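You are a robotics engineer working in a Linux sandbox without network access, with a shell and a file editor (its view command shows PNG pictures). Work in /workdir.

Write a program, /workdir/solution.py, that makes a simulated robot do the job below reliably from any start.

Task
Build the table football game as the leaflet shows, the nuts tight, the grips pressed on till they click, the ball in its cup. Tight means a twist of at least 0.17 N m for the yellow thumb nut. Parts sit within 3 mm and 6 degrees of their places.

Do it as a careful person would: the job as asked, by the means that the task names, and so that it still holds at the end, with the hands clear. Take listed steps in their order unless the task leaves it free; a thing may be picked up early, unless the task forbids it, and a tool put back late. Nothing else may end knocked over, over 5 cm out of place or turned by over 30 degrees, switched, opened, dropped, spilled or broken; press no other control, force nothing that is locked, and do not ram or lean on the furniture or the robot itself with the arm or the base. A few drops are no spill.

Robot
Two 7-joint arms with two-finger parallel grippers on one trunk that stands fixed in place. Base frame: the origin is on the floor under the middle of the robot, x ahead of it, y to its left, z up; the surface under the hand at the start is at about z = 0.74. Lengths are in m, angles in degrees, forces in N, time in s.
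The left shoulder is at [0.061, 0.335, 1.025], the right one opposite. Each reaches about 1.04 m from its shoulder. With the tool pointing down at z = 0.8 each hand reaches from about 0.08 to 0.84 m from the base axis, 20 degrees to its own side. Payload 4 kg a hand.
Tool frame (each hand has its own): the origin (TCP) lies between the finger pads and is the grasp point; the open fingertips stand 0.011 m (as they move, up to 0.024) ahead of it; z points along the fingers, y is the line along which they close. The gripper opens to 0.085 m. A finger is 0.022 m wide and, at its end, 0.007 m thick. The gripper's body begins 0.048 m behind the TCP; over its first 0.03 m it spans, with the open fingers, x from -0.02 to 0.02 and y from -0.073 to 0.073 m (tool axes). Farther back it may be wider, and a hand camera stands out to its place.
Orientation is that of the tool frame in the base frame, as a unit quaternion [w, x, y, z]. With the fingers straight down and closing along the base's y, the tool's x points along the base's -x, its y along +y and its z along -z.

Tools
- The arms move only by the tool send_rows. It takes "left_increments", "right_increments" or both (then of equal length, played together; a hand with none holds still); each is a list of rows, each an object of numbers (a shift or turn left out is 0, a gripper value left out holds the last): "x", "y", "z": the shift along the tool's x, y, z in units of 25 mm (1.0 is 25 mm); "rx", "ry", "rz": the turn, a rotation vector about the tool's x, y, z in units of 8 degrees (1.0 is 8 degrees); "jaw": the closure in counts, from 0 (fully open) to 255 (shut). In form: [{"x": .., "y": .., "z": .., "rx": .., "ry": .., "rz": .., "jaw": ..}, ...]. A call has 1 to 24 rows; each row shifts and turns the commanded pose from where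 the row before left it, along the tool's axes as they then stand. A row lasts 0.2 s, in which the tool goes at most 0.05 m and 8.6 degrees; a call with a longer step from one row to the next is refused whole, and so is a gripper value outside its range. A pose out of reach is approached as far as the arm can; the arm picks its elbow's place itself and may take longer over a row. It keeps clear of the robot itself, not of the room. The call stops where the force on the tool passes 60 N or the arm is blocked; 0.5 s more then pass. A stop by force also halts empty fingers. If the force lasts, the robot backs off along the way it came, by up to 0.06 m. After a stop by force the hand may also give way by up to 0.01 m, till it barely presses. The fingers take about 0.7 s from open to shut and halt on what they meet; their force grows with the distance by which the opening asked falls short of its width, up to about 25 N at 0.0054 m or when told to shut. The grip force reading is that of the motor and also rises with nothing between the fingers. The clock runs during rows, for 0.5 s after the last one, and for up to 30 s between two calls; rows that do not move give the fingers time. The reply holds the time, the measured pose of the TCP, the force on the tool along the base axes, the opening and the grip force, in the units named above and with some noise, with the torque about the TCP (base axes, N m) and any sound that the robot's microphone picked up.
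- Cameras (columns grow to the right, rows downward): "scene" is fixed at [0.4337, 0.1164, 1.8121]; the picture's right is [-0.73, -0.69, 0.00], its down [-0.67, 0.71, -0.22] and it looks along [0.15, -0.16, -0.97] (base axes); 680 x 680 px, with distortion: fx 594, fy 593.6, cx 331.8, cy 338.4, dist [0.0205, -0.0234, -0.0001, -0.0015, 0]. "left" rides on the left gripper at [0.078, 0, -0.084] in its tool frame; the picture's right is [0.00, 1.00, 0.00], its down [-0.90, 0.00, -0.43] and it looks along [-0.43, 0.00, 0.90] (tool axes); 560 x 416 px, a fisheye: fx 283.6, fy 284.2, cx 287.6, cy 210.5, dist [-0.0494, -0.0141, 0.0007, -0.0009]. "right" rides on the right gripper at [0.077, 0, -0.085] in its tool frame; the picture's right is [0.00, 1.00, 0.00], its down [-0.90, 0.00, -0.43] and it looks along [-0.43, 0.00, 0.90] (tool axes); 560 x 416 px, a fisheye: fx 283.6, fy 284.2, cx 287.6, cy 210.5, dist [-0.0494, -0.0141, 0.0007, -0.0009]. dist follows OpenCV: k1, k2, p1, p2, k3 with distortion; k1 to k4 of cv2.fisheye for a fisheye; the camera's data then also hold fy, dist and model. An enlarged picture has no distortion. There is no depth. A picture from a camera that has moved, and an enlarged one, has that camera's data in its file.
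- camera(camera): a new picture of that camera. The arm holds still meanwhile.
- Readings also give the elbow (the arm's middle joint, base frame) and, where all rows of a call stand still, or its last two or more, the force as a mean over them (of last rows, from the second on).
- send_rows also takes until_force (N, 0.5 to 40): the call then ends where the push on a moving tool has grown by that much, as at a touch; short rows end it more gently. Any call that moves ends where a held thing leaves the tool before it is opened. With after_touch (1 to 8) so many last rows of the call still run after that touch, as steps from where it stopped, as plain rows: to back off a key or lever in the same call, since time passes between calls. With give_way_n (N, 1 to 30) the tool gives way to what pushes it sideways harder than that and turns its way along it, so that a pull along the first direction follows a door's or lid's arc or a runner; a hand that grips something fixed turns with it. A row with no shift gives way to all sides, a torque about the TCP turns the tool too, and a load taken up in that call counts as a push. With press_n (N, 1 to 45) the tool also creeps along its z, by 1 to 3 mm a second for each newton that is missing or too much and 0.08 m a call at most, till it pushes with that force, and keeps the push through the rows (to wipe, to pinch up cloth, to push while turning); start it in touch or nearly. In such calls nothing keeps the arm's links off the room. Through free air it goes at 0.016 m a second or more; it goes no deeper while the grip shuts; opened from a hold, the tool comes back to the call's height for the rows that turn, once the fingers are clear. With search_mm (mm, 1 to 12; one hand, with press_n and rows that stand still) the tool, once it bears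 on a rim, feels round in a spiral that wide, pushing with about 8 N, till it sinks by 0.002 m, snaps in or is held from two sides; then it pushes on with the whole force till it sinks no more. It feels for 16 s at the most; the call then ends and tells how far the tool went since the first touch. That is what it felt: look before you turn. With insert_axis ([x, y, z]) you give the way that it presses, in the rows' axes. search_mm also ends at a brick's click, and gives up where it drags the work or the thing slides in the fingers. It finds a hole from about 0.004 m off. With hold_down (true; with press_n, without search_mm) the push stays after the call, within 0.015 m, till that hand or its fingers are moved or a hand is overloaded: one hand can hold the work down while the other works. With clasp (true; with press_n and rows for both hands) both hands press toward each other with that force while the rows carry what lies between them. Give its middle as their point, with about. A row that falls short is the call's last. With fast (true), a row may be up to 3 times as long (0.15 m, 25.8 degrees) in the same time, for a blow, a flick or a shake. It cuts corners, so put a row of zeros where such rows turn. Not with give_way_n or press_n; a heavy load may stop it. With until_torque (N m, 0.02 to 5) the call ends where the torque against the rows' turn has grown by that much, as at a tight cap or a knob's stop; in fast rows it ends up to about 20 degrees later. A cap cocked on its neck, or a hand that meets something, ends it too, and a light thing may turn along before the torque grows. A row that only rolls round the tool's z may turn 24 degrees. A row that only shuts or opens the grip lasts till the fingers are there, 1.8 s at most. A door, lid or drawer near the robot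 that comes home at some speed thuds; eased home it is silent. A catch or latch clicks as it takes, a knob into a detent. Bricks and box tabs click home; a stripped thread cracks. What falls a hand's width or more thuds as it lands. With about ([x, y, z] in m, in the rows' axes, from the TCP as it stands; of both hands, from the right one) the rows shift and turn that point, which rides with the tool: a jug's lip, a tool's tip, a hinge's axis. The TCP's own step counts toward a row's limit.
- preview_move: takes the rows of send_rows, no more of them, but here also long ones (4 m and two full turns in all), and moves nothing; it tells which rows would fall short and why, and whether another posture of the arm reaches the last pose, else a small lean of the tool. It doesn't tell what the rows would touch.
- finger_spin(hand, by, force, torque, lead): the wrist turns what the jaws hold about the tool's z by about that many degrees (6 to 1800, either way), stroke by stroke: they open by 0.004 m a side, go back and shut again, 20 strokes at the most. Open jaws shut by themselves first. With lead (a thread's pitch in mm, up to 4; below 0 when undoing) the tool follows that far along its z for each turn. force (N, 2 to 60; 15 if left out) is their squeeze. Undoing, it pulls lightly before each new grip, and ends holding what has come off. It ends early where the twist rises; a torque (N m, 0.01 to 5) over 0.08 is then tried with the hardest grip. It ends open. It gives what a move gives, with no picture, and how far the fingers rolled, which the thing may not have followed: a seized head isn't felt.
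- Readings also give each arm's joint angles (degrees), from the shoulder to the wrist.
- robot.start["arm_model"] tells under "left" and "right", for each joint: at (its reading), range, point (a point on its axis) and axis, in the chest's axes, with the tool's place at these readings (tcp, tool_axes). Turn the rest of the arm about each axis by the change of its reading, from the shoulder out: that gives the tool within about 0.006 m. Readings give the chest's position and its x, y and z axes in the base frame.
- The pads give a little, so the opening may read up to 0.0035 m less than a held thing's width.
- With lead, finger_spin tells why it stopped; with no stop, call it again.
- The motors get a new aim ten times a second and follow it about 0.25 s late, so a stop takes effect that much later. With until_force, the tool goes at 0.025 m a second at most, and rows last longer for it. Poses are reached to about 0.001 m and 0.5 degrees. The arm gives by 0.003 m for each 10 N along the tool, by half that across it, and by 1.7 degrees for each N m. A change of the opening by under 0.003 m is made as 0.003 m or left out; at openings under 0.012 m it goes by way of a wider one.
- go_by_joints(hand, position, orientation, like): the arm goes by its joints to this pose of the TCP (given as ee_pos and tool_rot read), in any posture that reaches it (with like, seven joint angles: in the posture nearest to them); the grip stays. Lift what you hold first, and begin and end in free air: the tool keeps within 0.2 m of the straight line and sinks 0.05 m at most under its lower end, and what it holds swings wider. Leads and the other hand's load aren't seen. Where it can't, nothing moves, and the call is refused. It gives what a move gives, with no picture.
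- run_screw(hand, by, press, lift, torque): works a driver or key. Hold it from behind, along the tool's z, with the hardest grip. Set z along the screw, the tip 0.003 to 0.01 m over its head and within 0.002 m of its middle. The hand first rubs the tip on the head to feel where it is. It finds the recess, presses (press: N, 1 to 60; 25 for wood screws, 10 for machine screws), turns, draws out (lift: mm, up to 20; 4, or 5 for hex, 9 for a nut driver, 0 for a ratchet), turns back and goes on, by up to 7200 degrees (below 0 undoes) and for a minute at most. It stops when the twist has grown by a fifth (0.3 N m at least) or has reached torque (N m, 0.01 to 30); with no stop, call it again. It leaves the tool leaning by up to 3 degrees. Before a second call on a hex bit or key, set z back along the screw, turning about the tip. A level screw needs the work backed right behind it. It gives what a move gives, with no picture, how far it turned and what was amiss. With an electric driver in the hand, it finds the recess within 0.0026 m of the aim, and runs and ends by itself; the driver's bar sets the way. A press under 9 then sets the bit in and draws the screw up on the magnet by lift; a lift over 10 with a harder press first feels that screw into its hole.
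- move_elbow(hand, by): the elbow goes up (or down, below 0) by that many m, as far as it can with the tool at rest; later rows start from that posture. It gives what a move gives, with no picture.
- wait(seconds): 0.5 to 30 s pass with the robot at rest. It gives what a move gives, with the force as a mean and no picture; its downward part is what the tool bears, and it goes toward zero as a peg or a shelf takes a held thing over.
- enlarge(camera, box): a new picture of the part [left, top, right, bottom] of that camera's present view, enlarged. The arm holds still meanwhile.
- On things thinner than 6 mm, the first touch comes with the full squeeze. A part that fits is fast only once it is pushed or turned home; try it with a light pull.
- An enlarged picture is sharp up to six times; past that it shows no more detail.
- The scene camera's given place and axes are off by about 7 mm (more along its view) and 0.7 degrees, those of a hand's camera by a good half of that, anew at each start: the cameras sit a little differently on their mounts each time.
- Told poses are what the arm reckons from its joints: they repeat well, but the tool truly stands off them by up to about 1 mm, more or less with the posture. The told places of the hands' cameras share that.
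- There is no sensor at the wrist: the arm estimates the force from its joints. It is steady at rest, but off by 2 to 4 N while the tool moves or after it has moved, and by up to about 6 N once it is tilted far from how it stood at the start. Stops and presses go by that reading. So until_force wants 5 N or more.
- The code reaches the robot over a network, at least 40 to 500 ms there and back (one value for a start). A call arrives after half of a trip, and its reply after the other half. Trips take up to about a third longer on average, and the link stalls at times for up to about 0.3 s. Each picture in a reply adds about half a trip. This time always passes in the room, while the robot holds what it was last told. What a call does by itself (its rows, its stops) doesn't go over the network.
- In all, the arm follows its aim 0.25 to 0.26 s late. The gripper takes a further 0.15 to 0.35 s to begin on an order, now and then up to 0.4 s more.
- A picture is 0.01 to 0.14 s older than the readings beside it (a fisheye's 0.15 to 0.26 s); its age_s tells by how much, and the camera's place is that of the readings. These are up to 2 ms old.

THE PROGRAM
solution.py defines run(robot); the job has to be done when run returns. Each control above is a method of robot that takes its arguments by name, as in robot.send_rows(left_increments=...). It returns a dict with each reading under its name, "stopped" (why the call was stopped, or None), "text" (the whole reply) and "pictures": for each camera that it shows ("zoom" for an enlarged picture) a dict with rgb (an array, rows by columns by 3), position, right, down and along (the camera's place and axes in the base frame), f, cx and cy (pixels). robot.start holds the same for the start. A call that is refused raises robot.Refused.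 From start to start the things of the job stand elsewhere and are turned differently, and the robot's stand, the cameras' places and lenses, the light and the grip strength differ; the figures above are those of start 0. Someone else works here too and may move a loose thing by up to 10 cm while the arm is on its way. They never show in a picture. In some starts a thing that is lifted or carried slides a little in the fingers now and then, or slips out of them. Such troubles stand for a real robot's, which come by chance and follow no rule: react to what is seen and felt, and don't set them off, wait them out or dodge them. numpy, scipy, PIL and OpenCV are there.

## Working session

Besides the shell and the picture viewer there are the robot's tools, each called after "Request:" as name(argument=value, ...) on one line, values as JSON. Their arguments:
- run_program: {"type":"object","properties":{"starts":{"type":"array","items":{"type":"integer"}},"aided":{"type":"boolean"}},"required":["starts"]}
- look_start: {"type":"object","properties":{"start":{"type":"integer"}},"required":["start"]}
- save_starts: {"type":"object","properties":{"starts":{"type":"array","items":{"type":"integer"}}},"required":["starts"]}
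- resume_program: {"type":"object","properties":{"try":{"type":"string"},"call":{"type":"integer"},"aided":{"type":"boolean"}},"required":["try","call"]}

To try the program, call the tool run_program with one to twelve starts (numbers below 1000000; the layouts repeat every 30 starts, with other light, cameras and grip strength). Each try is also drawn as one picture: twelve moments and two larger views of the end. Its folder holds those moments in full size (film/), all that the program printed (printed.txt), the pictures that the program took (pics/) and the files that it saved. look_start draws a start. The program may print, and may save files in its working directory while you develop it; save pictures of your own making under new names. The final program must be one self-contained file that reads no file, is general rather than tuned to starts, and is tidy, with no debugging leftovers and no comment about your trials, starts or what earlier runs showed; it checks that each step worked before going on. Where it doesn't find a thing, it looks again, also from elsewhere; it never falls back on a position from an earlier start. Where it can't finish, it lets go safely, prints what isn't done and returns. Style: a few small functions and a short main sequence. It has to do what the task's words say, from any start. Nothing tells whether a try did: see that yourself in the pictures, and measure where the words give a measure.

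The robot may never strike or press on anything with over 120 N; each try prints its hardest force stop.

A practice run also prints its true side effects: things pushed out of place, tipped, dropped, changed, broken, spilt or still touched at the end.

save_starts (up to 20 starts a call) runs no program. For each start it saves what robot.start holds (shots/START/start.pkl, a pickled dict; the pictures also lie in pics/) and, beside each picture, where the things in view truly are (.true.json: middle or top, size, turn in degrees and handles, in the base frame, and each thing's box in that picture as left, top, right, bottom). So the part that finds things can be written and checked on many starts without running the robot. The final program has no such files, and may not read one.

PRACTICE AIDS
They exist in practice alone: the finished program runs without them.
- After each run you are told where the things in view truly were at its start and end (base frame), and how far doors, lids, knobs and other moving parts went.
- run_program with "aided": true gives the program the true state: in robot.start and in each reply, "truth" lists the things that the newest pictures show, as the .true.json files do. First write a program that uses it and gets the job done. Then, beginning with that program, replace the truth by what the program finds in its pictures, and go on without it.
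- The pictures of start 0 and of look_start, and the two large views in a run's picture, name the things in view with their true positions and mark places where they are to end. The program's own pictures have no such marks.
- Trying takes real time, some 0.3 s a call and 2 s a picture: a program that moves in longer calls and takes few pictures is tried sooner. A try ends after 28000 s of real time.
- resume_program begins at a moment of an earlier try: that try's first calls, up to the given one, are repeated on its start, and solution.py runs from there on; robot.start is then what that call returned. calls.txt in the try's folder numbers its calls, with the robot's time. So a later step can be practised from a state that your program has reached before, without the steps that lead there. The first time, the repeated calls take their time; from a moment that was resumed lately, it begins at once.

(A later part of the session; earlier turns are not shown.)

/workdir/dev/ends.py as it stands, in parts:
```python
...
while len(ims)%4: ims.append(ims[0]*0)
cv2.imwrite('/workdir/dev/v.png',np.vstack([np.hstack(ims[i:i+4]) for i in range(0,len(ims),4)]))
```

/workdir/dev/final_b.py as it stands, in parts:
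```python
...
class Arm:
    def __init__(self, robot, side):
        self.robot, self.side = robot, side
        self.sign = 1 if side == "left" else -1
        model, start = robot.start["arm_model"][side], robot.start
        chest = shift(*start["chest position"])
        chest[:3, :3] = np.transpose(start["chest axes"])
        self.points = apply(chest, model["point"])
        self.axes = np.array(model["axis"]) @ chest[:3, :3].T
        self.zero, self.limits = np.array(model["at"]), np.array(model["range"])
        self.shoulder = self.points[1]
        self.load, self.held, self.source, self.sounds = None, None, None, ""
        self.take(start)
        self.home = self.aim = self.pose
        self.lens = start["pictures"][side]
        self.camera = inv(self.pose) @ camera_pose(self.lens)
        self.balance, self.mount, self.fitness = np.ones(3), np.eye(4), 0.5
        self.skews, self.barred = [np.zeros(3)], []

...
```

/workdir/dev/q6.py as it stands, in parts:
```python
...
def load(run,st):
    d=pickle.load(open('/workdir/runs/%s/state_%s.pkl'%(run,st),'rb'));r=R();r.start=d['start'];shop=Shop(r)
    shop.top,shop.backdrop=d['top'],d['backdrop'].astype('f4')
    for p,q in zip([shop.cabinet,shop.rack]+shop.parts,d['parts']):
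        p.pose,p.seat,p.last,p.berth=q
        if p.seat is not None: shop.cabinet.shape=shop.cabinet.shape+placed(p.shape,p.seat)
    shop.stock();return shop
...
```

```bash
cd /workdir/dev && cat > p.py <<'E'
# p.py RUN cols size N... : montage of a run's zoom pictures
import sys,cv2,numpy as np,json
run=sys.argv[1];cols=int(sys.argv[2]);S=int(sys.argv[3]);ims=[]
for n in sys.argv[4:]:
    f=f'/workdir/runs/{run}/pics/{int(n):03d}_zoom'
    im=cv2.imread(f+'.png');j=json.load(open(f+'.json'))
    im=np.clip((im/255*1.2)**0.8*255,0,255).astype('u1')
    im=cv2.resize(im,(S,S),interpolation=cv2.INTER_AREA);cv2.putText(im,n+' %.2f %.2f %.2f'%tuple(j['position']),(4,16),0,0.5,(255,0,255),1);ims.append(im)
while len(ims)%cols: ims.append(ims[0]*0)
cv2.imwrite('/workdir/dev/v.png',np.vstack([np.hstack(ims[i:i+cols]) for i in range(0,len(ims),cols)]))
E
python3 p.py 043_start216 5 320 387 393 396 398 399 401 419 420 422 433 435 437 450 454 457 460 464 467 473 487; sed -n 360,440p ../runs/043_start216/calls.txt | awk '{printf "%s:%s:%s ",$1,$2,substr($4,1,1)}'
```

```text
360:858.0:s 361:859.7:s 362:862.1:s 363:863.8:s 364:867.9:s 365:869.7:s 366:872.0:s 367:873.7:s 368:877.7:s 369:879.6:s 370:883.8:s 371:885.3:s 372:887.2:s 373:887.5:e 374:888.1:e 375:890.6:s 376:891.0:e 377:892.9:s 378:894.4:s 379:896.1:s 380:897.9:s 381:902.4:s 382:904.9:s 383:906.0:s 384:907.4:s 385:909.9:s 386:910.3:e 387:913.4:s 388:913.8:e 389:917.2:s 390:917.6:e 391:920.7:s 392:921.1:e 393:925.4:s 394:928.1:s 395:928.5:e 396:931.6:s 397:931.9:e 398:935.2:s 399:935.6:e 400:938.7:s 401:939.1:e 402:946.6:s 403:947.0:e 404:948.9:s 405:954.2:g 406:955.9:s 407:956.3:e 408:961.0:s 409:961.4:e 410:997.3:s 411:1001.1:s 412:1001.5:e 413:1003.4:s 414:1008.8:g 415:1010.5:s 416:1010.9:e 417:1015.6:s 418:1016.0:e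 419:1026.3:s 420:1028.2:s 421:1029.9:s 422:1033.5:g 423:1035.1:s 424:1035.5:e 425:1038.0:s 426:1038.4:e 427:1041.0:s 428:1041.3:e 429:1044.2:s 430:1048.6:s 431:1050.3:s 432:1051.8:s 433:1055.1:s 434:1056.1:s 435:1057.8:s 436:1059.7:s 437:1064.2:s 438:1064.5:e 439:1066.4:s 440:1068.9:g 
```

View /workdir/dev/v.png

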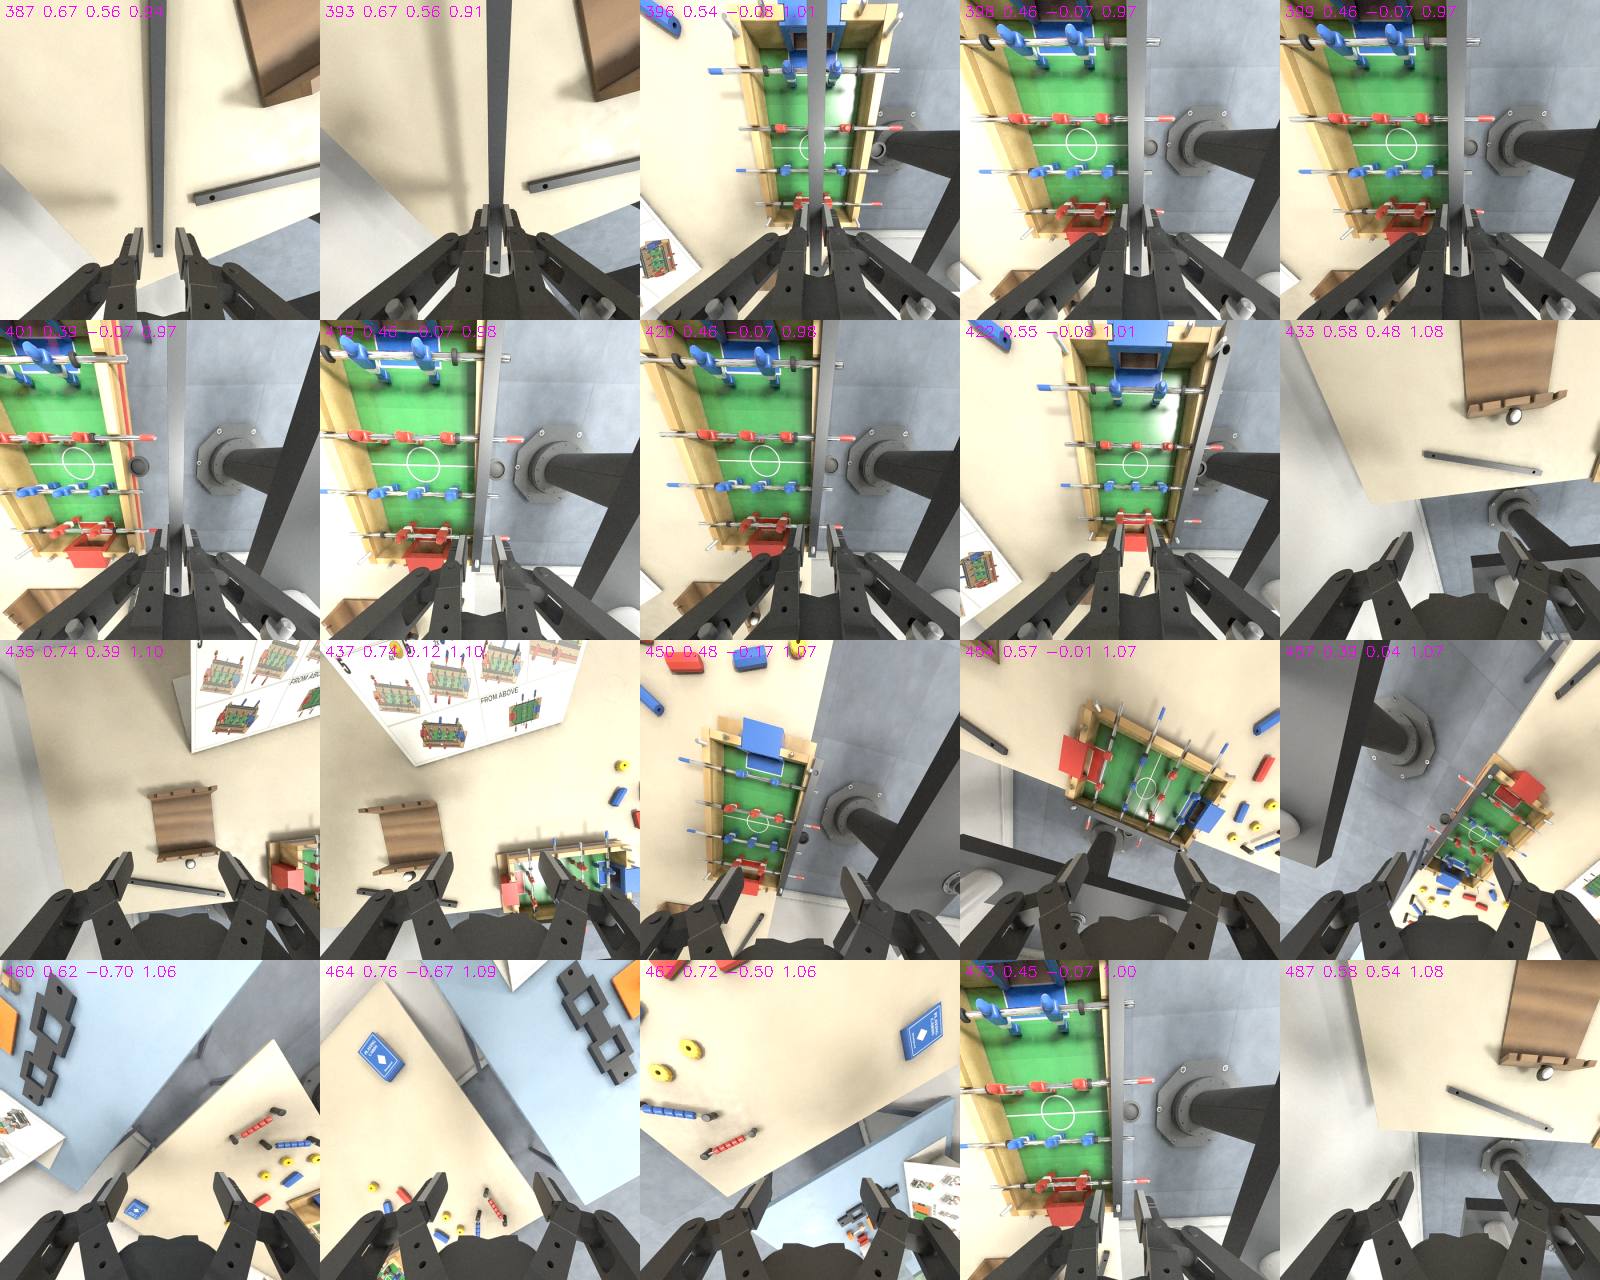

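```bash
cd /workdir/dev && python3 p.py 043_start216 3 540 393 399 401 419 422 473; sed -n 355,375p ../runs/043_start216/calls.txt >/dev/null; grep -c enlarge ../runs/043_start216/calls.txt; awk '$1>=340 && $1<=392 {printf "%s:%s:%s ",$1,$2,substr($4,1,2)}' ../runs/043_start216/calls.txt
```

```text
201
340:814.9:se 341:820.0:se 342:820.3:en 343:822.3:se 344:826.7:se 345:828.4:se 346:829.9:se 347:833.2:se 348:833.5:en 349:839.5:se 350:842.0:se 351:842.4:en 352:845.3:se 353:845.7:en 354:846.4:en 355:849.1:se 356:849.5:en 357:852.2:se 358:853.9:se 359:855.6:se 360:858.0:se 361:859.7:se 362:862.1:se 363:863.8:se 364:867.9:se 365:869.7:se 366:872.0:se 367:873.7:se 368:877.7:se 369:879.6:se 370:883.8:se 371:885.3:se 372:887.2:se 373:887.5:en 374:888.1:en 375:890.6:se 376:891.0:en 377:892.9:se 378:894.4:se 379:896.1:se 380:897.9:se 381:902.4:se 382:904.9:se 383:906.0:se 384:907.4:se 385:909.9:se 386:910.3:en 387:913.4:se 388:913.8:en 389:917.2:se 390:917.6:en 391:920.7:se 392:921.1:en 
```

View /workdir/dev/v.png

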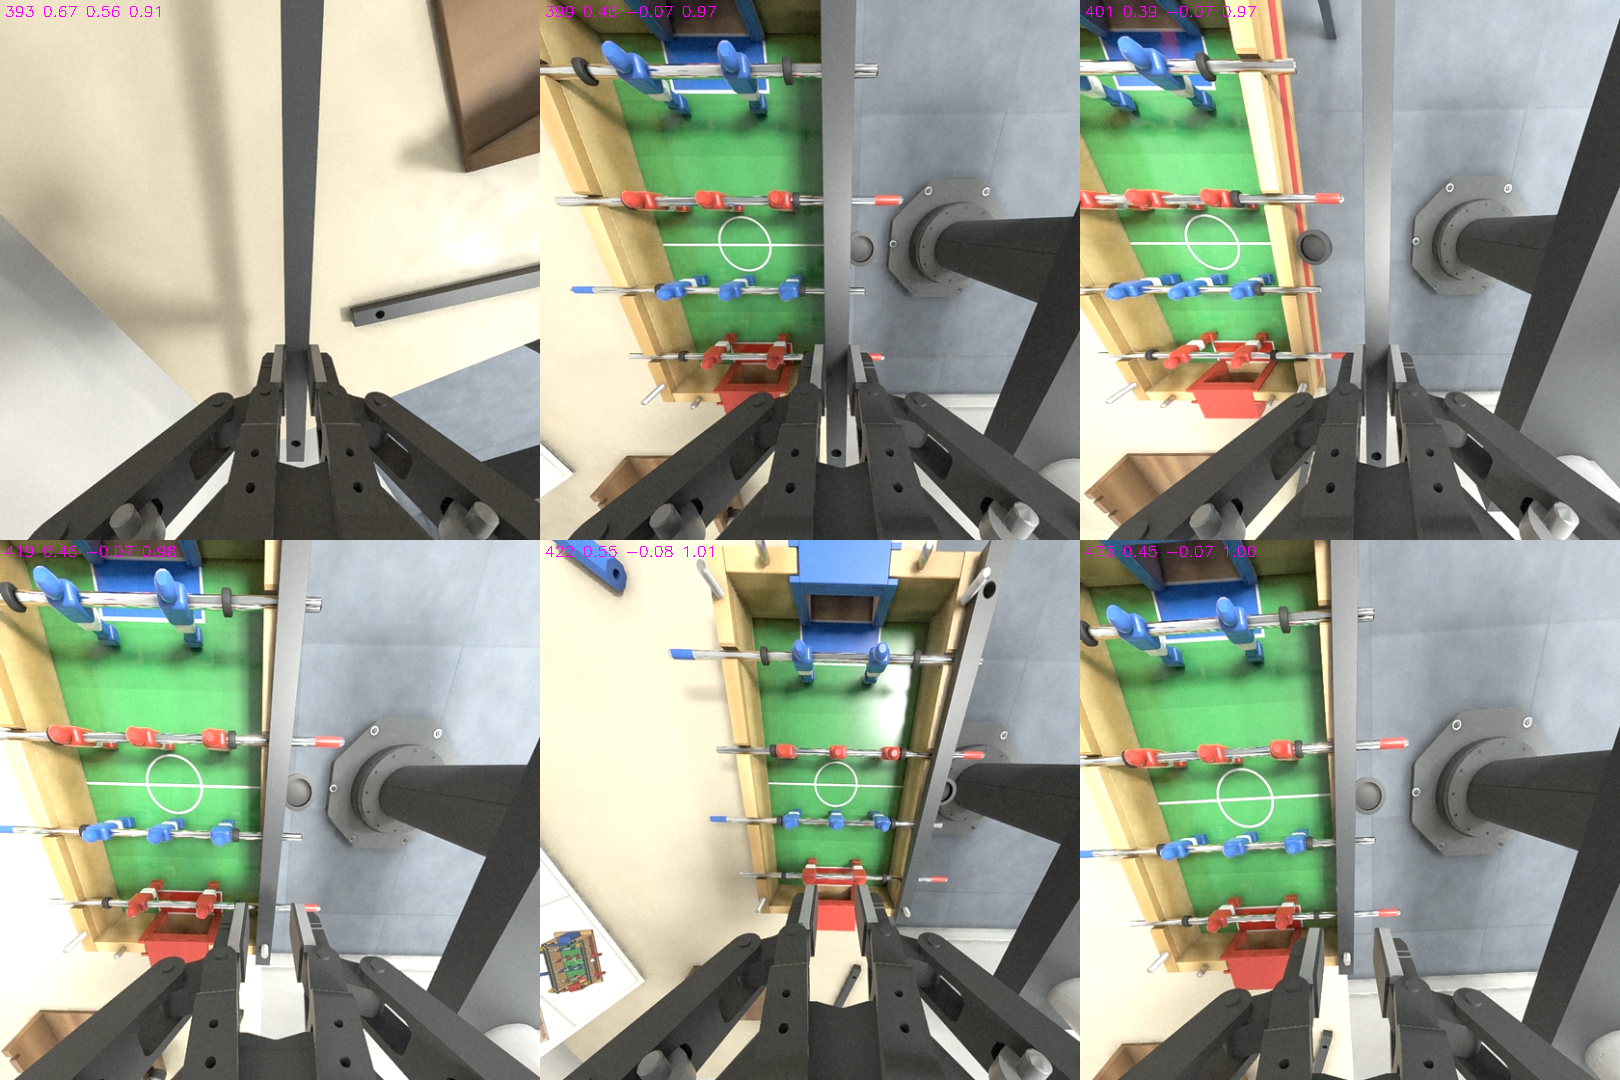

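```bash
cd /workdir/dev && python3 p.py 043_start217 6 266 516 523 525 527 542 544 546 551 556 567 569 571 576 578 583 595 597 599 604 606 612 623 625 627 633 635 646 648 650 652 666 669 674 676 681 697
```

```text
(no output)
```

View /workdir/dev/v.png

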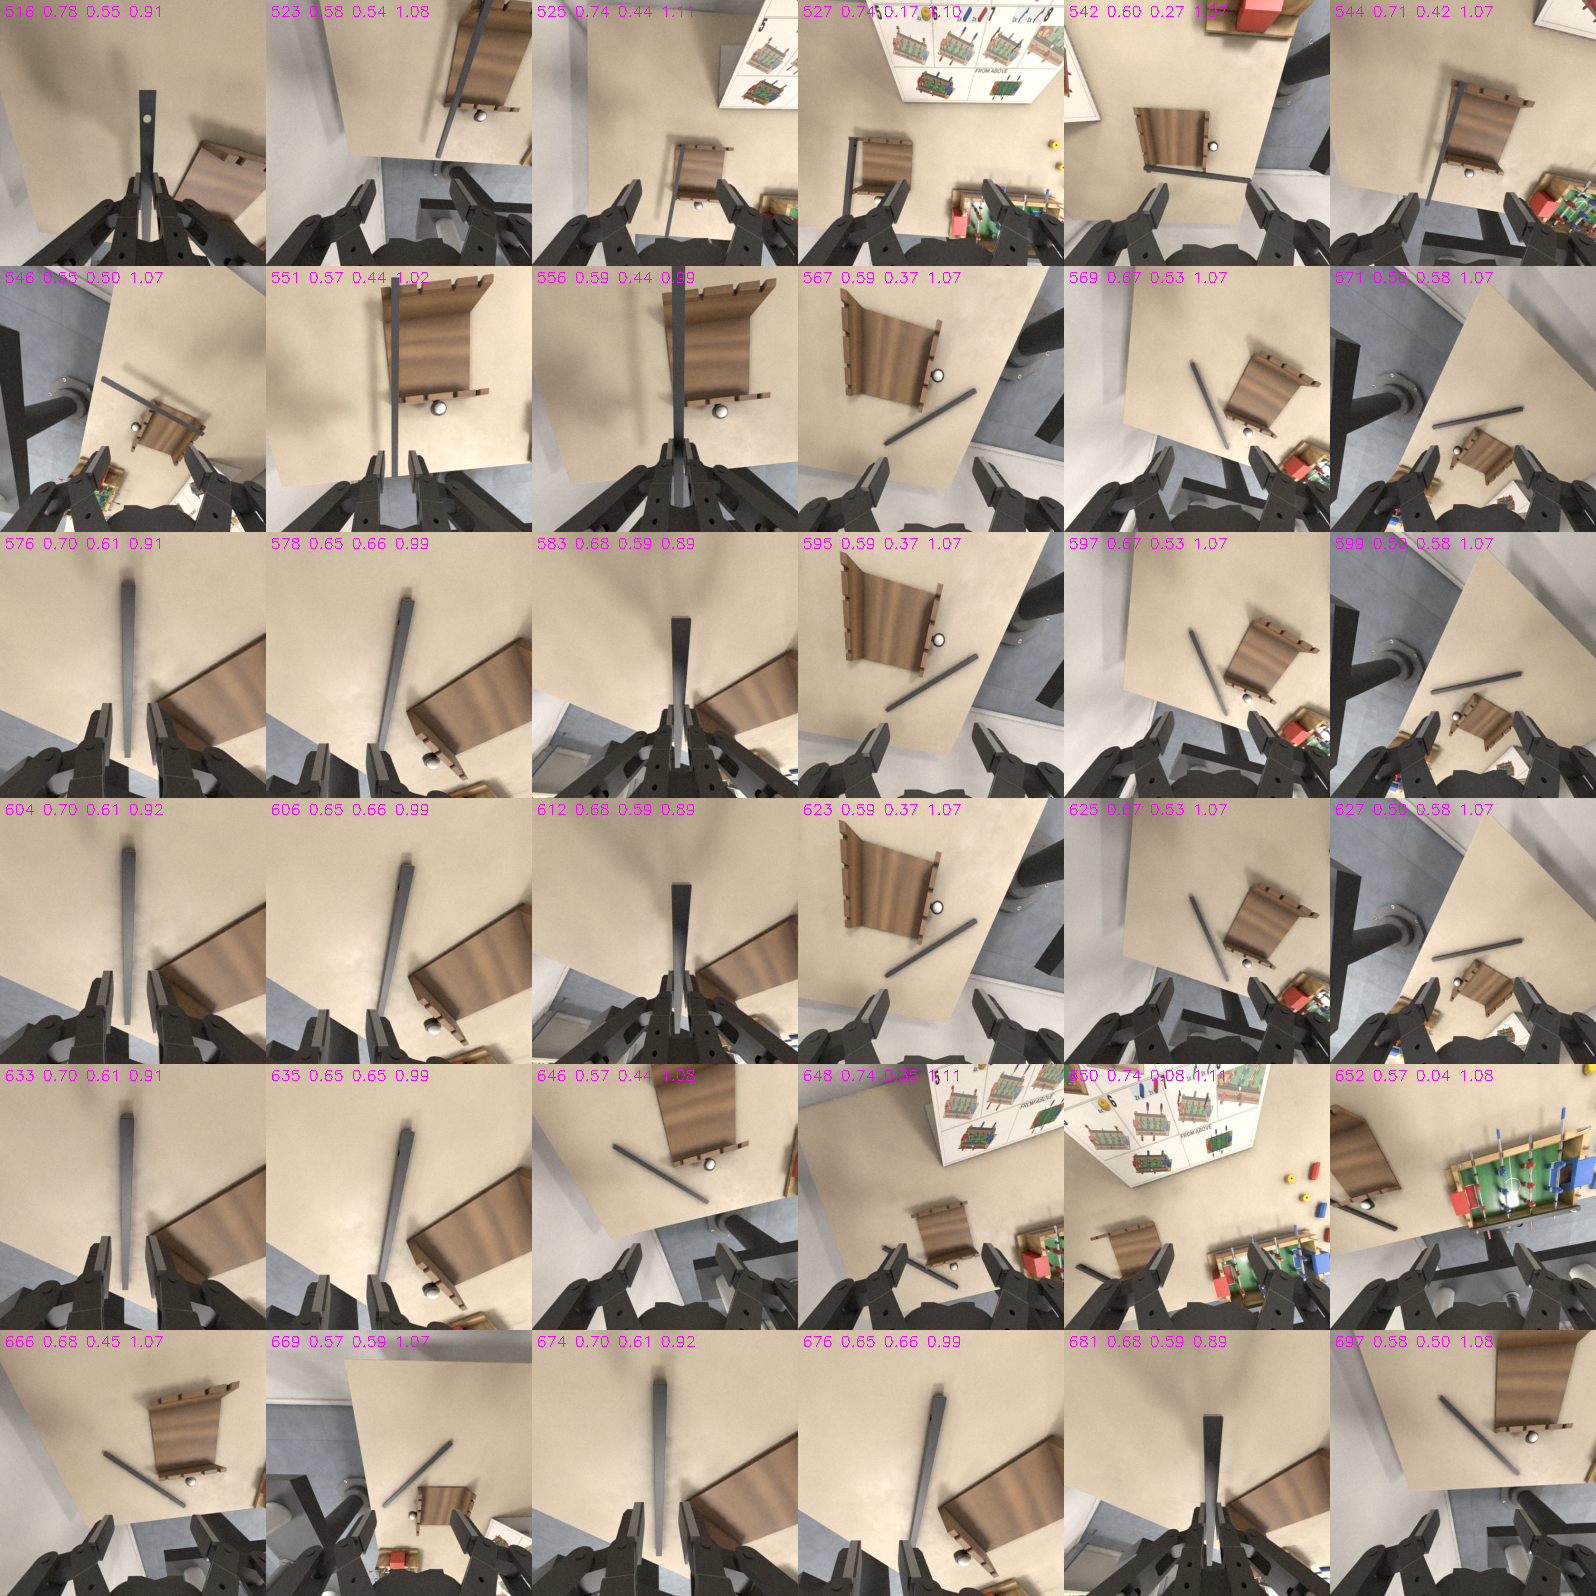

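```bash
cd /workdir/dev && python3 p.py 043_start217 8 200 726 728 734 749 777 779 784 805 810 830 835 856 861 882 887 908 913 933 938 959 964 985 1014 1019 1039 1044 1063 1068 1088 1093 1112 1114 1155 1166 1196 1198; cp v.png v2.png; python3 p.py 043_start216 6 266 473 475 477 516 518 520 524 526 528 565 567 569 604 606 608 615 617 619 655 657 659 666 703 707; awk '$1>=434 && $1<=530 {printf "%s:%s:%s ",$1,$2,substr($4,1,2)}' ../runs/043_start216/calls.txt
```

```text
434:1056.1:se 435:1057.8:se 436:1059.7:se 437:1064.2:se 438:1064.5:en 439:1066.4:se 440:1068.9:go 441:1070.5:se 442:1070.9:en 443:1074.2:se 444:1074.6:en 445:1077.7:se 446:1078.1:en 447:1082.2:se 448:1085.1:se 449:1085.5:en 450:1088.6:se 451:1089.0:en 452:1092.2:se 453:1092.7:en 454:1095.7:se 455:1096.1:en 456:1103.6:se 457:1104.0:en 458:1108.7:se 459:1109.1:en 460:1113.8:se 461:1114.2:en 462:1146.1:se 463:1155.5:go 464:1157.2:se 465:1157.5:en 466:1162.3:se 467:1162.6:en 468:1167.5:se 469:1167.9:en 470:1177.6:se 471:1179.3:se 472:1184.0:se 473:1184.3:en 474:1186.9:se 475:1187.2:en 476:1189.8:se 477:1190.2:en 478:1193.0:se 479:1197.5:se 480:1199.0:se 481:1200.5:se 482:1203.7:se 483:1204.8:se 484:1206.5:se 485:1208.8:se 486:1212.9:se 487:1213.2:en 488:1216.3:se 489:1216.7:en 490:1220.0:se 491:1220.3:en 492:1223.4:se 493:1223.8:en 494:1228.3:se 495:1231.0:se 496:1231.4:en 497:1234.5:se 498:1234.8:en 499:1238.3:se 500:1238.7:en 501:1241.8:se 502:1242.2:en 503:1249.3:se 504:1249.7:en 505:1254.4:se 506:1254.8:en 507:1259.5:se 508:1259.9:en 509:1291.8:se 510:1301.1:go 511:1302.8:se 512:1303.2:en 513:1308.1:se 514:1308.5:en 515:1313.2:se 516:1313.5:en 517:1316.2:se 518:1317.3:se 519:1319.0:se 520:1322.1:go 521:1323.8:se 522:1325.5:se 523:1327.6:go 524:1329.3:se 525:1329.7:en 526:1332.8:se 527:1333.2:en 528:1336.5:se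 529:1336.8:en 530:1340.0:se 
```

View /workdir/dev/v2.png

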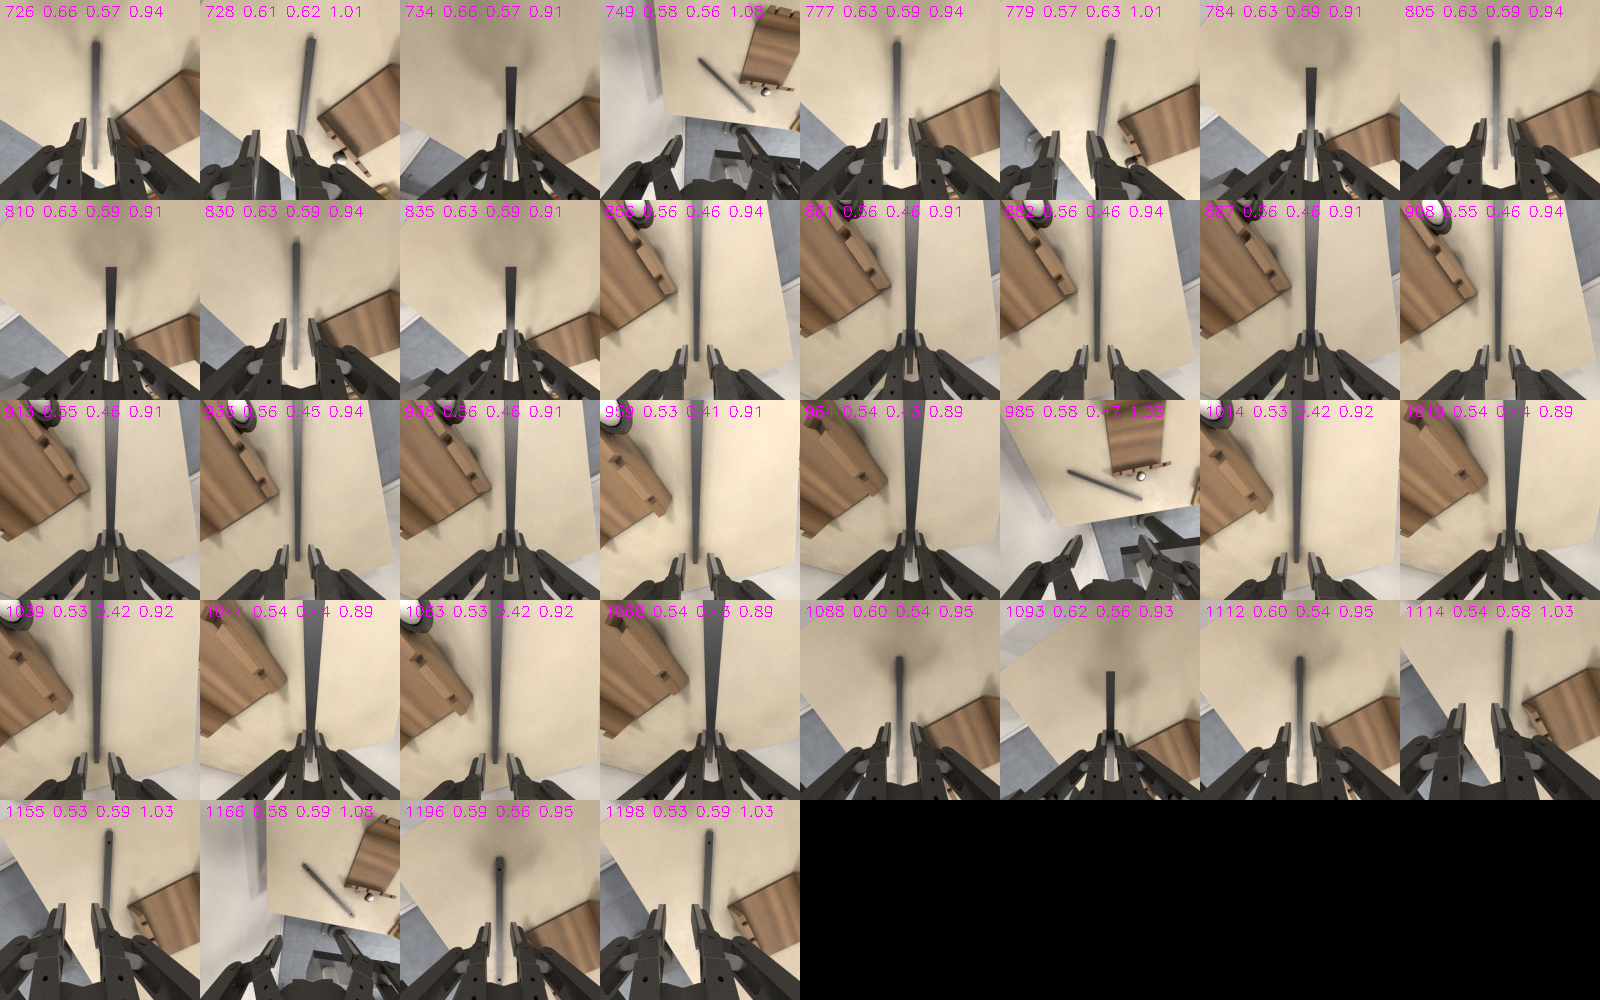

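View /workdir/dev/v.png

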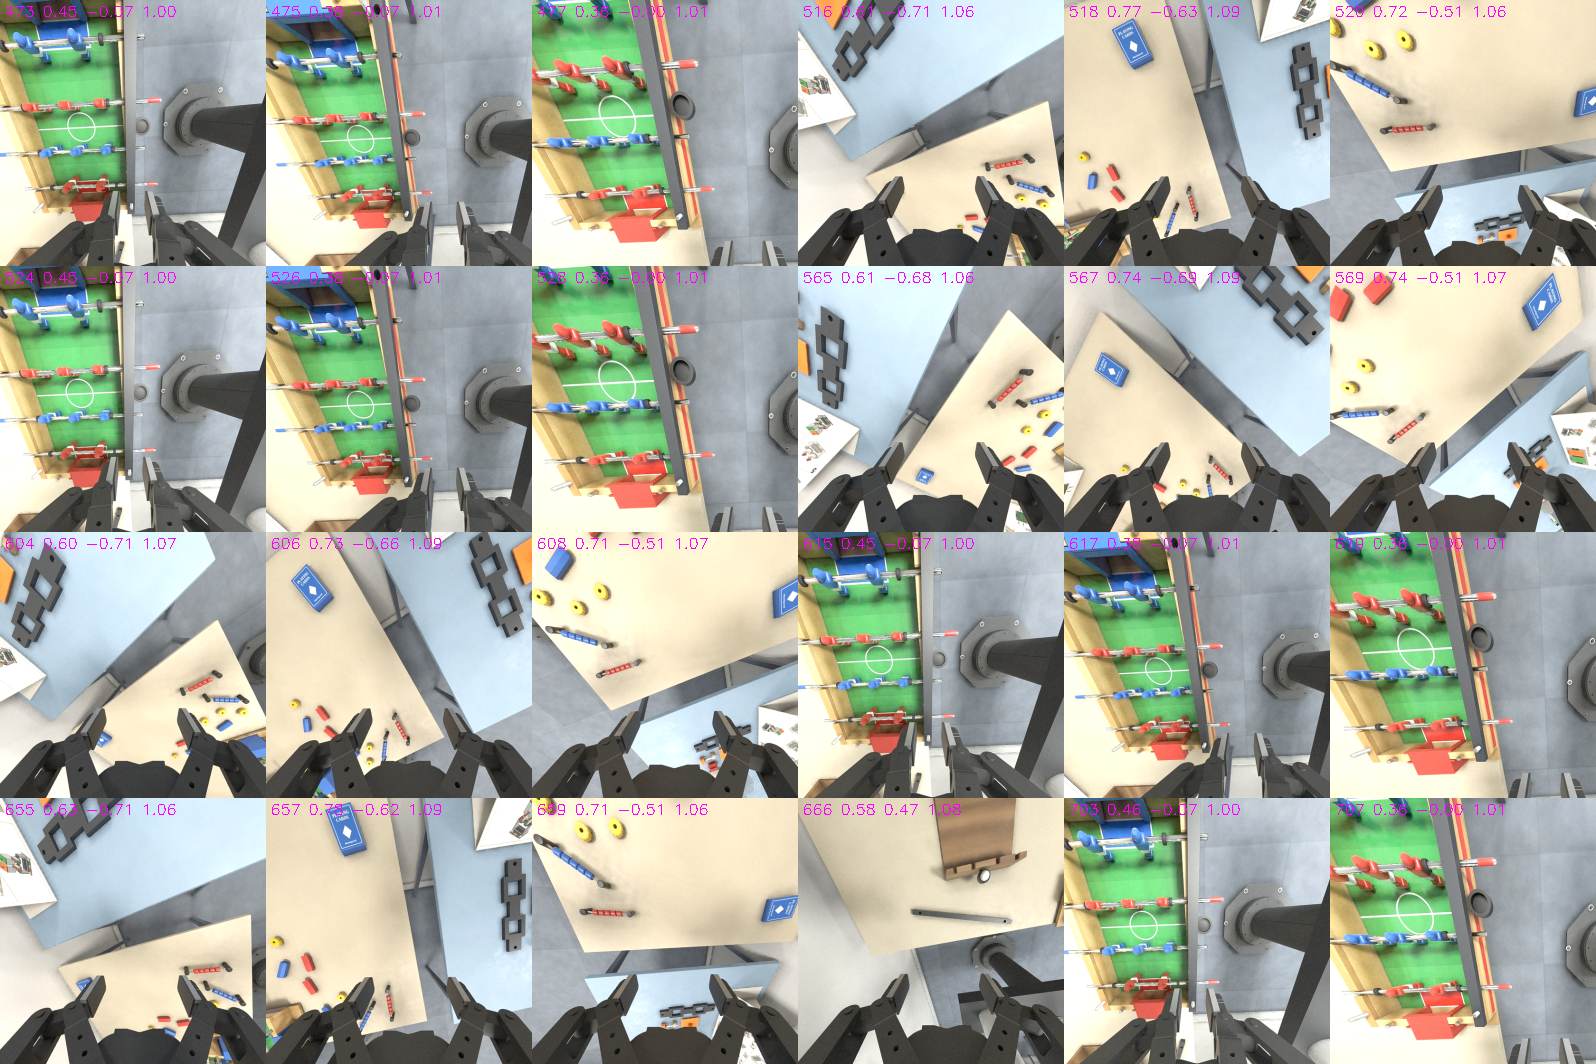

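```bash
cd /workdir/runs && grep -h "grasp top rail" 04[01]_*/log.txt 035_*/log.txt| awk '{printf "%s/%s ",$6,$7}' | tr ' ' '\n' | sort | uniq -c | sort -k2 | awk '{printf "%s x%s; ",$2,$1}'; echo; for d in 04[01]_* 035_*; do echo -n "$d: "; grep "hold top rail" $d/log.txt | awk '{printf "%s(%.2f %.2f %.2f) ",$1,$6,$7,$8}'; echo; done | cut -c1-330
```

```text
0.0139/14 x17; 0.014/14 x83; 0.0141/14 x46; 0/14 x2; 
040_start174: #123(0.40 0.37 0.39) #140(0.95 0.96 0.96) #426(0.99 0.99 1.00) #432(0.30 0.32 0.32) #434(0.34 0.34 0.33) #455(1.00 1.00 1.00) #461(0.61 0.62 0.62) 
040_start175: #97(0.73 0.95 0.93) #109(0.96 1.00 1.00) #352(0.95 0.99 1.00) #357(0.50 0.51 0.52) #376(0.99 0.99 1.00) #382(0.76 0.76 0.74) 
040_start176: #100(0.76 0.94 0.96) #114(0.96 1.00 1.00) #487(0.49 0.90 0.91) #493(0.40 0.43 0.42) #517(0.47 0.86 0.88) #522(0.63 0.70 0.69) 
040_start177: #106(0.81 0.97 1.00) #118(0.98 1.00 1.00) #360(0.76 0.88 0.88) #366(0.36 0.38 0.37) #386(0.79 0.97 0.97) #392(0.68 0.71 0.70) 
040_start178: #113(0.74 0.99 0.99) #131(0.87 1.00 1.00) #362(0.87 0.90 0.90) #368(0.44 0.44 0.44) #390(0.82 0.90 0.90) #396(0.70 0.72 0.70) 
040_start179: #137(0.99 0.99 1.00) #149(0.95 0.99 0.99) 
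040_start180: #69(0.37 1.00 1.00) #84(0.82 1.00 1.00) #397(0.98 0.99 0.99) #403(0.36 0.34 0.38) #405(0.62 0.62 0.63) #427(0.91 0.96 0.96) #432(0.65 0.64 0.67) 
040_start181: #104(0.93 0.95 0.98) #116(0.97 0.98 1.00) #369(0.87 0.99 1.00) #375(0.65 0.65 0.65) #395(0.88 0.95 0.94) #401(0.72 0.74 0.73) 
040_start182: #108(0.84 0.98 1.00) #124(0.82 0.90 0.90) #510(0.99 0.99 1.00) #516(0.42 0.43 0.48) #536(0.94 0.94 0.95) #542(0.74 0.73 0.74) 
040_start183: #171(0.79 0.98 1.00) #186(0.95 1.00 1.00) #429(0.95 1.00 1.00) #435(0.43 0.43 0.43) #454(0.95 0.97 0.96) #460(0.70 0.70 0.70) 
040_start184: #163(0.45 0.99 0.99) #177(0.72 0.93 0.91) #415(0.92 0.99 0.97) #421(0.45 0.45 0.46) #445(0.99 0.99 0.99) #451(0.74 0.76 0.76) 
040_start185: #99(0.76 0.99 0.99) #115(0.81 0.95 0.95) #387(0.97 0.98 0.99) #393(0.46 0.46 0.48) #415(0.74 0.94 0.94) #421(0.74 0.74 0.76) 
041_start186: #97(0.89 1.00 1.00) #158(0.99 1.00 1.00) #385(0.92 0.95 0.94) #390(0.48 0.48 0.49) #409(0.73 0.90 0.88) #415(0.74 0.74 0.75) 
041_start187: #113(0.26 0.45 0.45) #127(0.79 1.00 1.00) #383(1.00 1.00 1.00) #388(0.38 0.39 0.40) #497(0.99 1.00 1.00) #503(0.41 0.41 0.41) #525(0.98 1.00 1.00) #531(0.73 0.73 0.74) 
041_start188: #195(0.56 0.99 0.98) #210(0.96 1.00 1.00) #465(1.00 1.00 1.00) #471(0.35 0.35 0.36) #473(0.47 0.51 0.51) #496(1.00 1.00 1.00) #502(0.62 0.62 0.65) 
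041_start189: #149(0.96 1.00 1.00) #162(0.89 1.00 1.00) #414(0.89 1.00 1.00) #419(0.53 0.53 0.53) #437(0.96 1.00 1.00) #443(0.71 0.71 0.72) 
041_start190: #72(0.76 1.00 1.00) #87(0.88 0.99 0.99) #312(0.98 1.00 1.00) #317(0.45 0.44 0.47) #338(0.92 0.95 0.94) #343(0.68 0.70 0.70) 
041_start191: #118(0.73 0.96 0.97) #136(0.56 0.90 0.90) #366(0.60 0.90 0.91) #372(0.44 0.45 0.47) #392(0.88 0.93 0.97) #398(0.67 0.67 0.68) 
041_start192: #130(0.96 0.97 0.97) #145(0.78 1.00 0.99) #566(0.90 0.99 0.99) #572(0.48 0.49 0.51) #592(0.83 0.99 0.99) #598(0.72 0.75 0.74) 
041_start193: #108(0.97 1.00 0.99) #124(1.00 1.00 1.00) #363(0.79 0.82 0.83) #369(0.30 0.35 0.37) #371(0.43 0.44 0.48) #392(0.92 1.00 1.00) #398(0.63 0.64 0.65) 
041_start194: #122(0.70 0.98 0.98) #137(1.00 1.00 1.00) #369(0.96 1.00 1.00) #374(0.43 0.44 0.44) #393(0.86 1.00 1.00) #399(0.73 0.74 0.74) 
041_start195: #111(0.99 1.00 1.00) #126(0.88 0.95 0.96) #361(0.42 0.99 1.00) #366(0.40 0.41 0.41) #387(0.72 0.72 0.76) #393(0.49 0.53 0.55) 
041_start196: #118(0.71 0.93 0.94) #130(0.99 1.00 1.00) #383(0.95 0.96 0.97) #388(0.38 0.40 0.43) #407(0.90 0.91 0.93) #412(0.66 0.64 0.67) 
041_start197: #112(0.58 1.00 1.00) #386(0.95 0.96 0.95) #392(0.38 0.37 0.37) #410(0.90 0.99 0.99) #416(0.59 0.61 0.59) 
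035_start150: #75(0.91 0.99 0.99) #90(0.62 0.97 0.99) #379(0.99 0.99 1.00) #384(0.32 0.32 0.32) #386(0.41 0.42 0.47) #405(0.93 1.00 1.00) #410(0.66 0.69 0.70) 
035_start151: #101(1.00 1.00 0.99) #118(0.93 0.93 0.93) #377(0.95 0.96 0.96) #383(0.43 0.43 0.45) #402(0.91 1.00 1.00) #408(0.71 0.72 0.71) 
035_start152: #108(0.77 1.00 1.00) #124(0.82 0.99 1.00) #349(1.00 1.00 1.00) #354(0.43 0.42 0.44) #373(0.92 0.97 0.97) #379(0.70 0.71 0.71) 
035_start153: #164(0.88 0.99 1.00) #178(0.83 0.94 0.95) #414(0.92 0.96 0.99) #419(0.38 0.40 0.42) #438(0.80 1.00 1.00) #444(0.65 0.68 0.69) 
035_start154: #170(0.61 0.95 0.95) #187(0.87 1.00 1.00) #432(0.86 0.98 0.98) #438(0.31 0.31 0.32) #440(0.44 0.43 0.45) #462(0.91 0.99 0.99) #468(0.49 0.63 0.64) 
035_start155: #138(0.86 1.00 1.00) #206(0.98 1.00 1.00) #326(0.99 1.00 1.00) #373(0.82 0.91 0.96) #417(0.95 1.00 1.00) 
035_start156: #96(0.92 0.93 0.92) #114(0.95 0.96 0.95) #341(0.86 0.96 0.97) #347(0.32 0.38 0.40) #368(0.68 0.93 0.93) #374(0.65 0.75 0.76) 
035_start157: #111(0.97 1.00 1.00) #129(0.98 0.99 1.00) #388(0.96 0.97 0.99) #393(0.36 0.36 0.37) #412(0.96 0.96 0.99) #418(0.66 0.65 0.64) 
035_start158: #151(0.43 0.99 0.98) #163(0.91 0.99 1.00) #405(0.95 0.96 0.98) #411(0.45 0.47 0.47) #428(1.00 1.00 1.00) #434(0.77 0.77 0.77) 
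035_start159: #111(0.33 0.95 0.97) #123(0.89 0.98 1.00) #398(0.83 1.00 1.00) #403(0.46 0.45 0.47) #422(0.74 0.95 0.97) #428(0.63 0.65 0.68) 
035_start160: #69(0.97 0.99 1.00) #83(0.88 0.99 1.00) #355(0.92 0.97 0.98) #360(0.44 0.46 0.45) #378(0.91 0.96 0.98) #383(0.64 0.64 0.64) 
035_start161: #183(0.85 1.00 1.00) #198(0.99 1.00 1.00) #423(0.92 0.98 0.98) #429(0.32 0.33 0.35) #431(0.57 0.62 0.62) #452(0.97 1.00 1.00) #457(0.77 0.78 0.76) 
```

```bash
cd /workdir/dev && cat lib.py mk6.sh x6.py x10.py ed.py sumry.sh; cat sim.py
```

```text
import os
_src=''.join(open('/workdir/dev/'+f).read() for f in ('a_base.py','b_vision.py','c_models.py','d_find.py','e_shop.py','f_steps.py'))
exec(_src)
import pickle
np.set_printoptions(suppress=True, precision=2, linewidth=200)
def log(*a): pass
def show(*a): pass
def loadv(run,n):
    d=pickle.load(open(f'/workdir/runs/{run}/v/{n}.pkl','rb'))
    v=View.__new__(View); v.__dict__=d; v.rgb=d['rgb'].astype('f4')/255*1.6
    return v
def P(x,y,z,yaw): return shift(x/1000,y/1000,z/1000)@turn(z=yaw)
def overlay(v,solids,box=None,S=560,around=()):
    im=np.clip(v.rgb*190,0,255).astype('u1')[:,:,::-1].copy()
    if box is None:
        px=v.project(corners_of(solids)); c=(px.min(0)+px.max(0))/2; r=np.ptp(px,axis=0).max()/2+20; box=(*(c-r),*(c+r))
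    k=S/(box[2]-box[0])
    im=cv2.warpAffine(im,np.array([[k,0,-k*box[0]],[0,k,-k*box[1]]]),(S,S),flags=cv2.INTER_CUBIC)
    for col,c in solids:
        h=cv2.convexHull(((v.project(c)-box[:2])*k*8).astype('i4')); cv2.polylines(im,[h],True,(255,255,0),1,cv2.LINE_AA,shift=3)
    return im
def montage(ims,cols):
    while len(ims)%cols: ims.append(ims[0]*0)
    cv2.imwrite('/workdir/dev/v.png',np.vstack([np.hstack(ims[i:i+cols]) for i in range(0,len(ims),cols)]))

def ground(self, pixels, height):
    """Where these pixels' rays meet a level plane."""
    flat = (np.asarray(pixels, float) - self.centre) / self.focal
    rays = np.concatenate([flat, np.ones_like(flat[..., :1])], -1) @ self.pose[:3, :3].T
    return self.pose[:3, 3] + rays * (height - self.pose[2, 3]) / np.minimum(rays[..., 2:], -0.01)

View.ground=ground
#!/bin/bash
# mk6.sh RUN STATE CALL PART x y [count]
cat > /workdir/dev/x6.py <<E
MAXT=6
def run(robot):
    shop=restore(robot,'$1/state_$2.pkl');_T['n']=$3
    p=shop.parts[$4];p.pose,p.last,p.berth=None,mm($5,$6,850),None;shop.stock()
    for i,p in list(enumerate(shop.parts))[$4:$4+${7:-1}]:
        if not persist(shop,p): return
        save(shop,str(i))
    log('DONE')
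E
/workdir/dev/build.sh dbg.py x6.py
MAXT=6
def run(robot):
    shop=restore(robot,'035_start157/state_10.pkl');_T['n']=596
    p=shop.parts[11];p.pose,p.last,p.berth=None,mm(600,-420,850),None;shop.stock()
    for i,p in list(enumerate(shop.parts))[11:11+1]:
        if not persist(shop,p): return
        save(shop,str(i))
    log('DONE')
MAXT=5
def run(robot):
    rng=seed(robot);shop=Shop(Spy(robot))
    p=shop.parts[18];VICTIMS.append(p)
    if persist(shop,p): log('DONE')
    for a in shop.arms.values(): park(a)
def sub(f,a,b,n=1):
    s=open('/workdir/dev/'+f).read(); assert s.count(a)>=1,(f,a); open('/workdir/dev/'+f,'w').write(s.replace(a,b) if n==0 else s.replace(a,b,n))
def cut(f,a,b,new):
    s=open('/workdir/dev/'+f).read(); i=s.index(a); j=s.index(b,i) if b else len(s); open('/workdir/dev/'+f,'w').write(s[:i]+new+s[j:])
#!/bin/bash
for d in /workdir/runs/$1_*; do echo "== ${d##*_} $(tail -1 $d/log.txt | cut -c1-60)"; grep -E "TROUBLE" $d/log.txt | cut -c1-130; done
# offline planner check: sim.py layouts...
import pickle,glob,sys,json,time
for f in 'a_base b_vision c_models d_find e_shop f_steps'.split(): exec(open('/workdir/dev/'+f+'.py').read())
log=show=save=strict=lambda *a:None
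class R: pass
def make(s):
    r=R(); r.start=pickle.load(open('/workdir/shots/%d/start.pkl'%s,'rb'));shop=Shop(r);shop.backdrop=np.zeros(SIZE,'f4')
    T=[]
    for f in glob.glob('/workdir/shots/%d/pics/*.true.json'%s):
        t=json.load(open(f));t=t['things'] if isinstance(t,dict) else t
        T+=[x for x in t if not any(x['name']==y['name'] and np.allclose(x['centre'],y['centre'],atol=.003) for y in T)]
    edge=0.45 if s in(6,12,16) else 0.40
    g=np.moveaxis(np.indices(SIZE),0,-1)*CELL+LOW;shop.top=((g[...,0]>edge)&(np.abs(g[...,1])<.7)).astype('u1')
    for x in T:
        n=x['name'];P=shift(*x['centre'][:2],TABLE)
        if 'cabinet' in n: shop.cabinet.pose=P@turn(z=x['yaw'])@mm(y=15)
        elif 'ball' in n: shop.rack.pose=P@mm(102)
        else:
            p=next((p for p in shop.loose() if p.pose is None and p.name==n.replace('rod grip','grip')),None)
            if p: p.pose=P@turn(z=x['yaw']+{'bar':90,'grip':-90}.get(p.kind,0))@p.lies[0]
    rng=np.random.default_rng(s)
    if shop.rack.pose is None: shop.rack.pose=shift(.68,.37,TABLE)
    for p in shop.loose():
        while p.pose is None:
            P=shift(rng.uniform(edge+.04,edge+.44),rng.uniform(-.5,-.15),TABLE)@turn(z=rng.uniform(0,360))@p.lies[0]
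            if not (grown(shop.heights(),.025)*footprint(placed(p.shape,P),LOW,SIZE)).any(): p.pose=P
    return shop
def go(shop,p,ends):
    out=''
    for _ in range(5):
        leg=route(shop,p,ends)
        if leg is None: raise Trouble('no way '+p.name)
        arm,g,a,b,last=leg
        out+='%s%d/%d%s'%('' if arm.side==p.side else '!',round(steepness(a@g.tool)),round(steepness(b@g.tool)),'w%d'%g.width if p.kind=='goal' else '')+('' if last else '>')
        p.pose=b
        if not last and corners_of(p.solids())[:,2].min()>TABLE+.002:
            out+='D';p.pose=shift(z=-.007)@b if p.kind!='rail' else shift(*b[:2,3],TABLE)@turn(z=np.degrees(np.arctan2(b[1,0],b[0,0])))@p.lies[0]
        if last: return out
if __name__=='__main__':
  for s in map(int,sys.argv[1:]):
    t=time.time();shop=make(s);o=[]
    try:
        ko=reserved(shop)
        for p in sorted(shop.loose(), key=lambda part: -corners_of(part.shape)[:, 2].max()):
            if (ko*footprint(p.solids(),LOW,SIZE)).any(): o.append('clr:'+p.kind+go(shop,p,lambda arm: table_stops(shop,p,arm,p.lies[:1])))
        shop.cabinet.pose=shift(.009,-.004 if s%2 else .004)@work_place(shop)@turn(z=3 if s%4<2 else -3);o.append('| y%d'%heading(shop.cabinet.pose))
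        for p in shop.parts:
            if p.berth is not None: p.pose,p.berth=shop.rack.pose@p.berth,None;shop.stock()
            o.append(p.kind+go(shop,p,lambda arm: seating(shop,p,arm)))
            assert take_seat(shop,p,p.pose)
            if p.kind=='grip':
                rod=min((r for r in shop.parts if r.kind=='rod'),key=lambda r:abs(r.seat[0,3]-p.seat[0,3]));arm=shop.arms['left']
                room,home=Room(arm,shop,shop.solids(shop.cabinet)),shop.cabinet.pose@rod.seat
                c=min(room.cost(home@mm(x=-20)@g.tool,0) for g in pinches([(-123,0,0)],0,10,rolls=(-35,-25,25,35),leans=(0,)) if (home@g.tool)[1,2]<0);o.append('b%.1f'%c)
    except Trouble as e: o.append('FAIL '+str(e))
    print(s,'%ds'%(time.time()-t),' '.join(x for x in o if not(x.endswith('0/0') and x[-4].isalpha()) and not x.endswith('goal0/0w61') and not x in('b0.8','b0.9')),flush=True)
```

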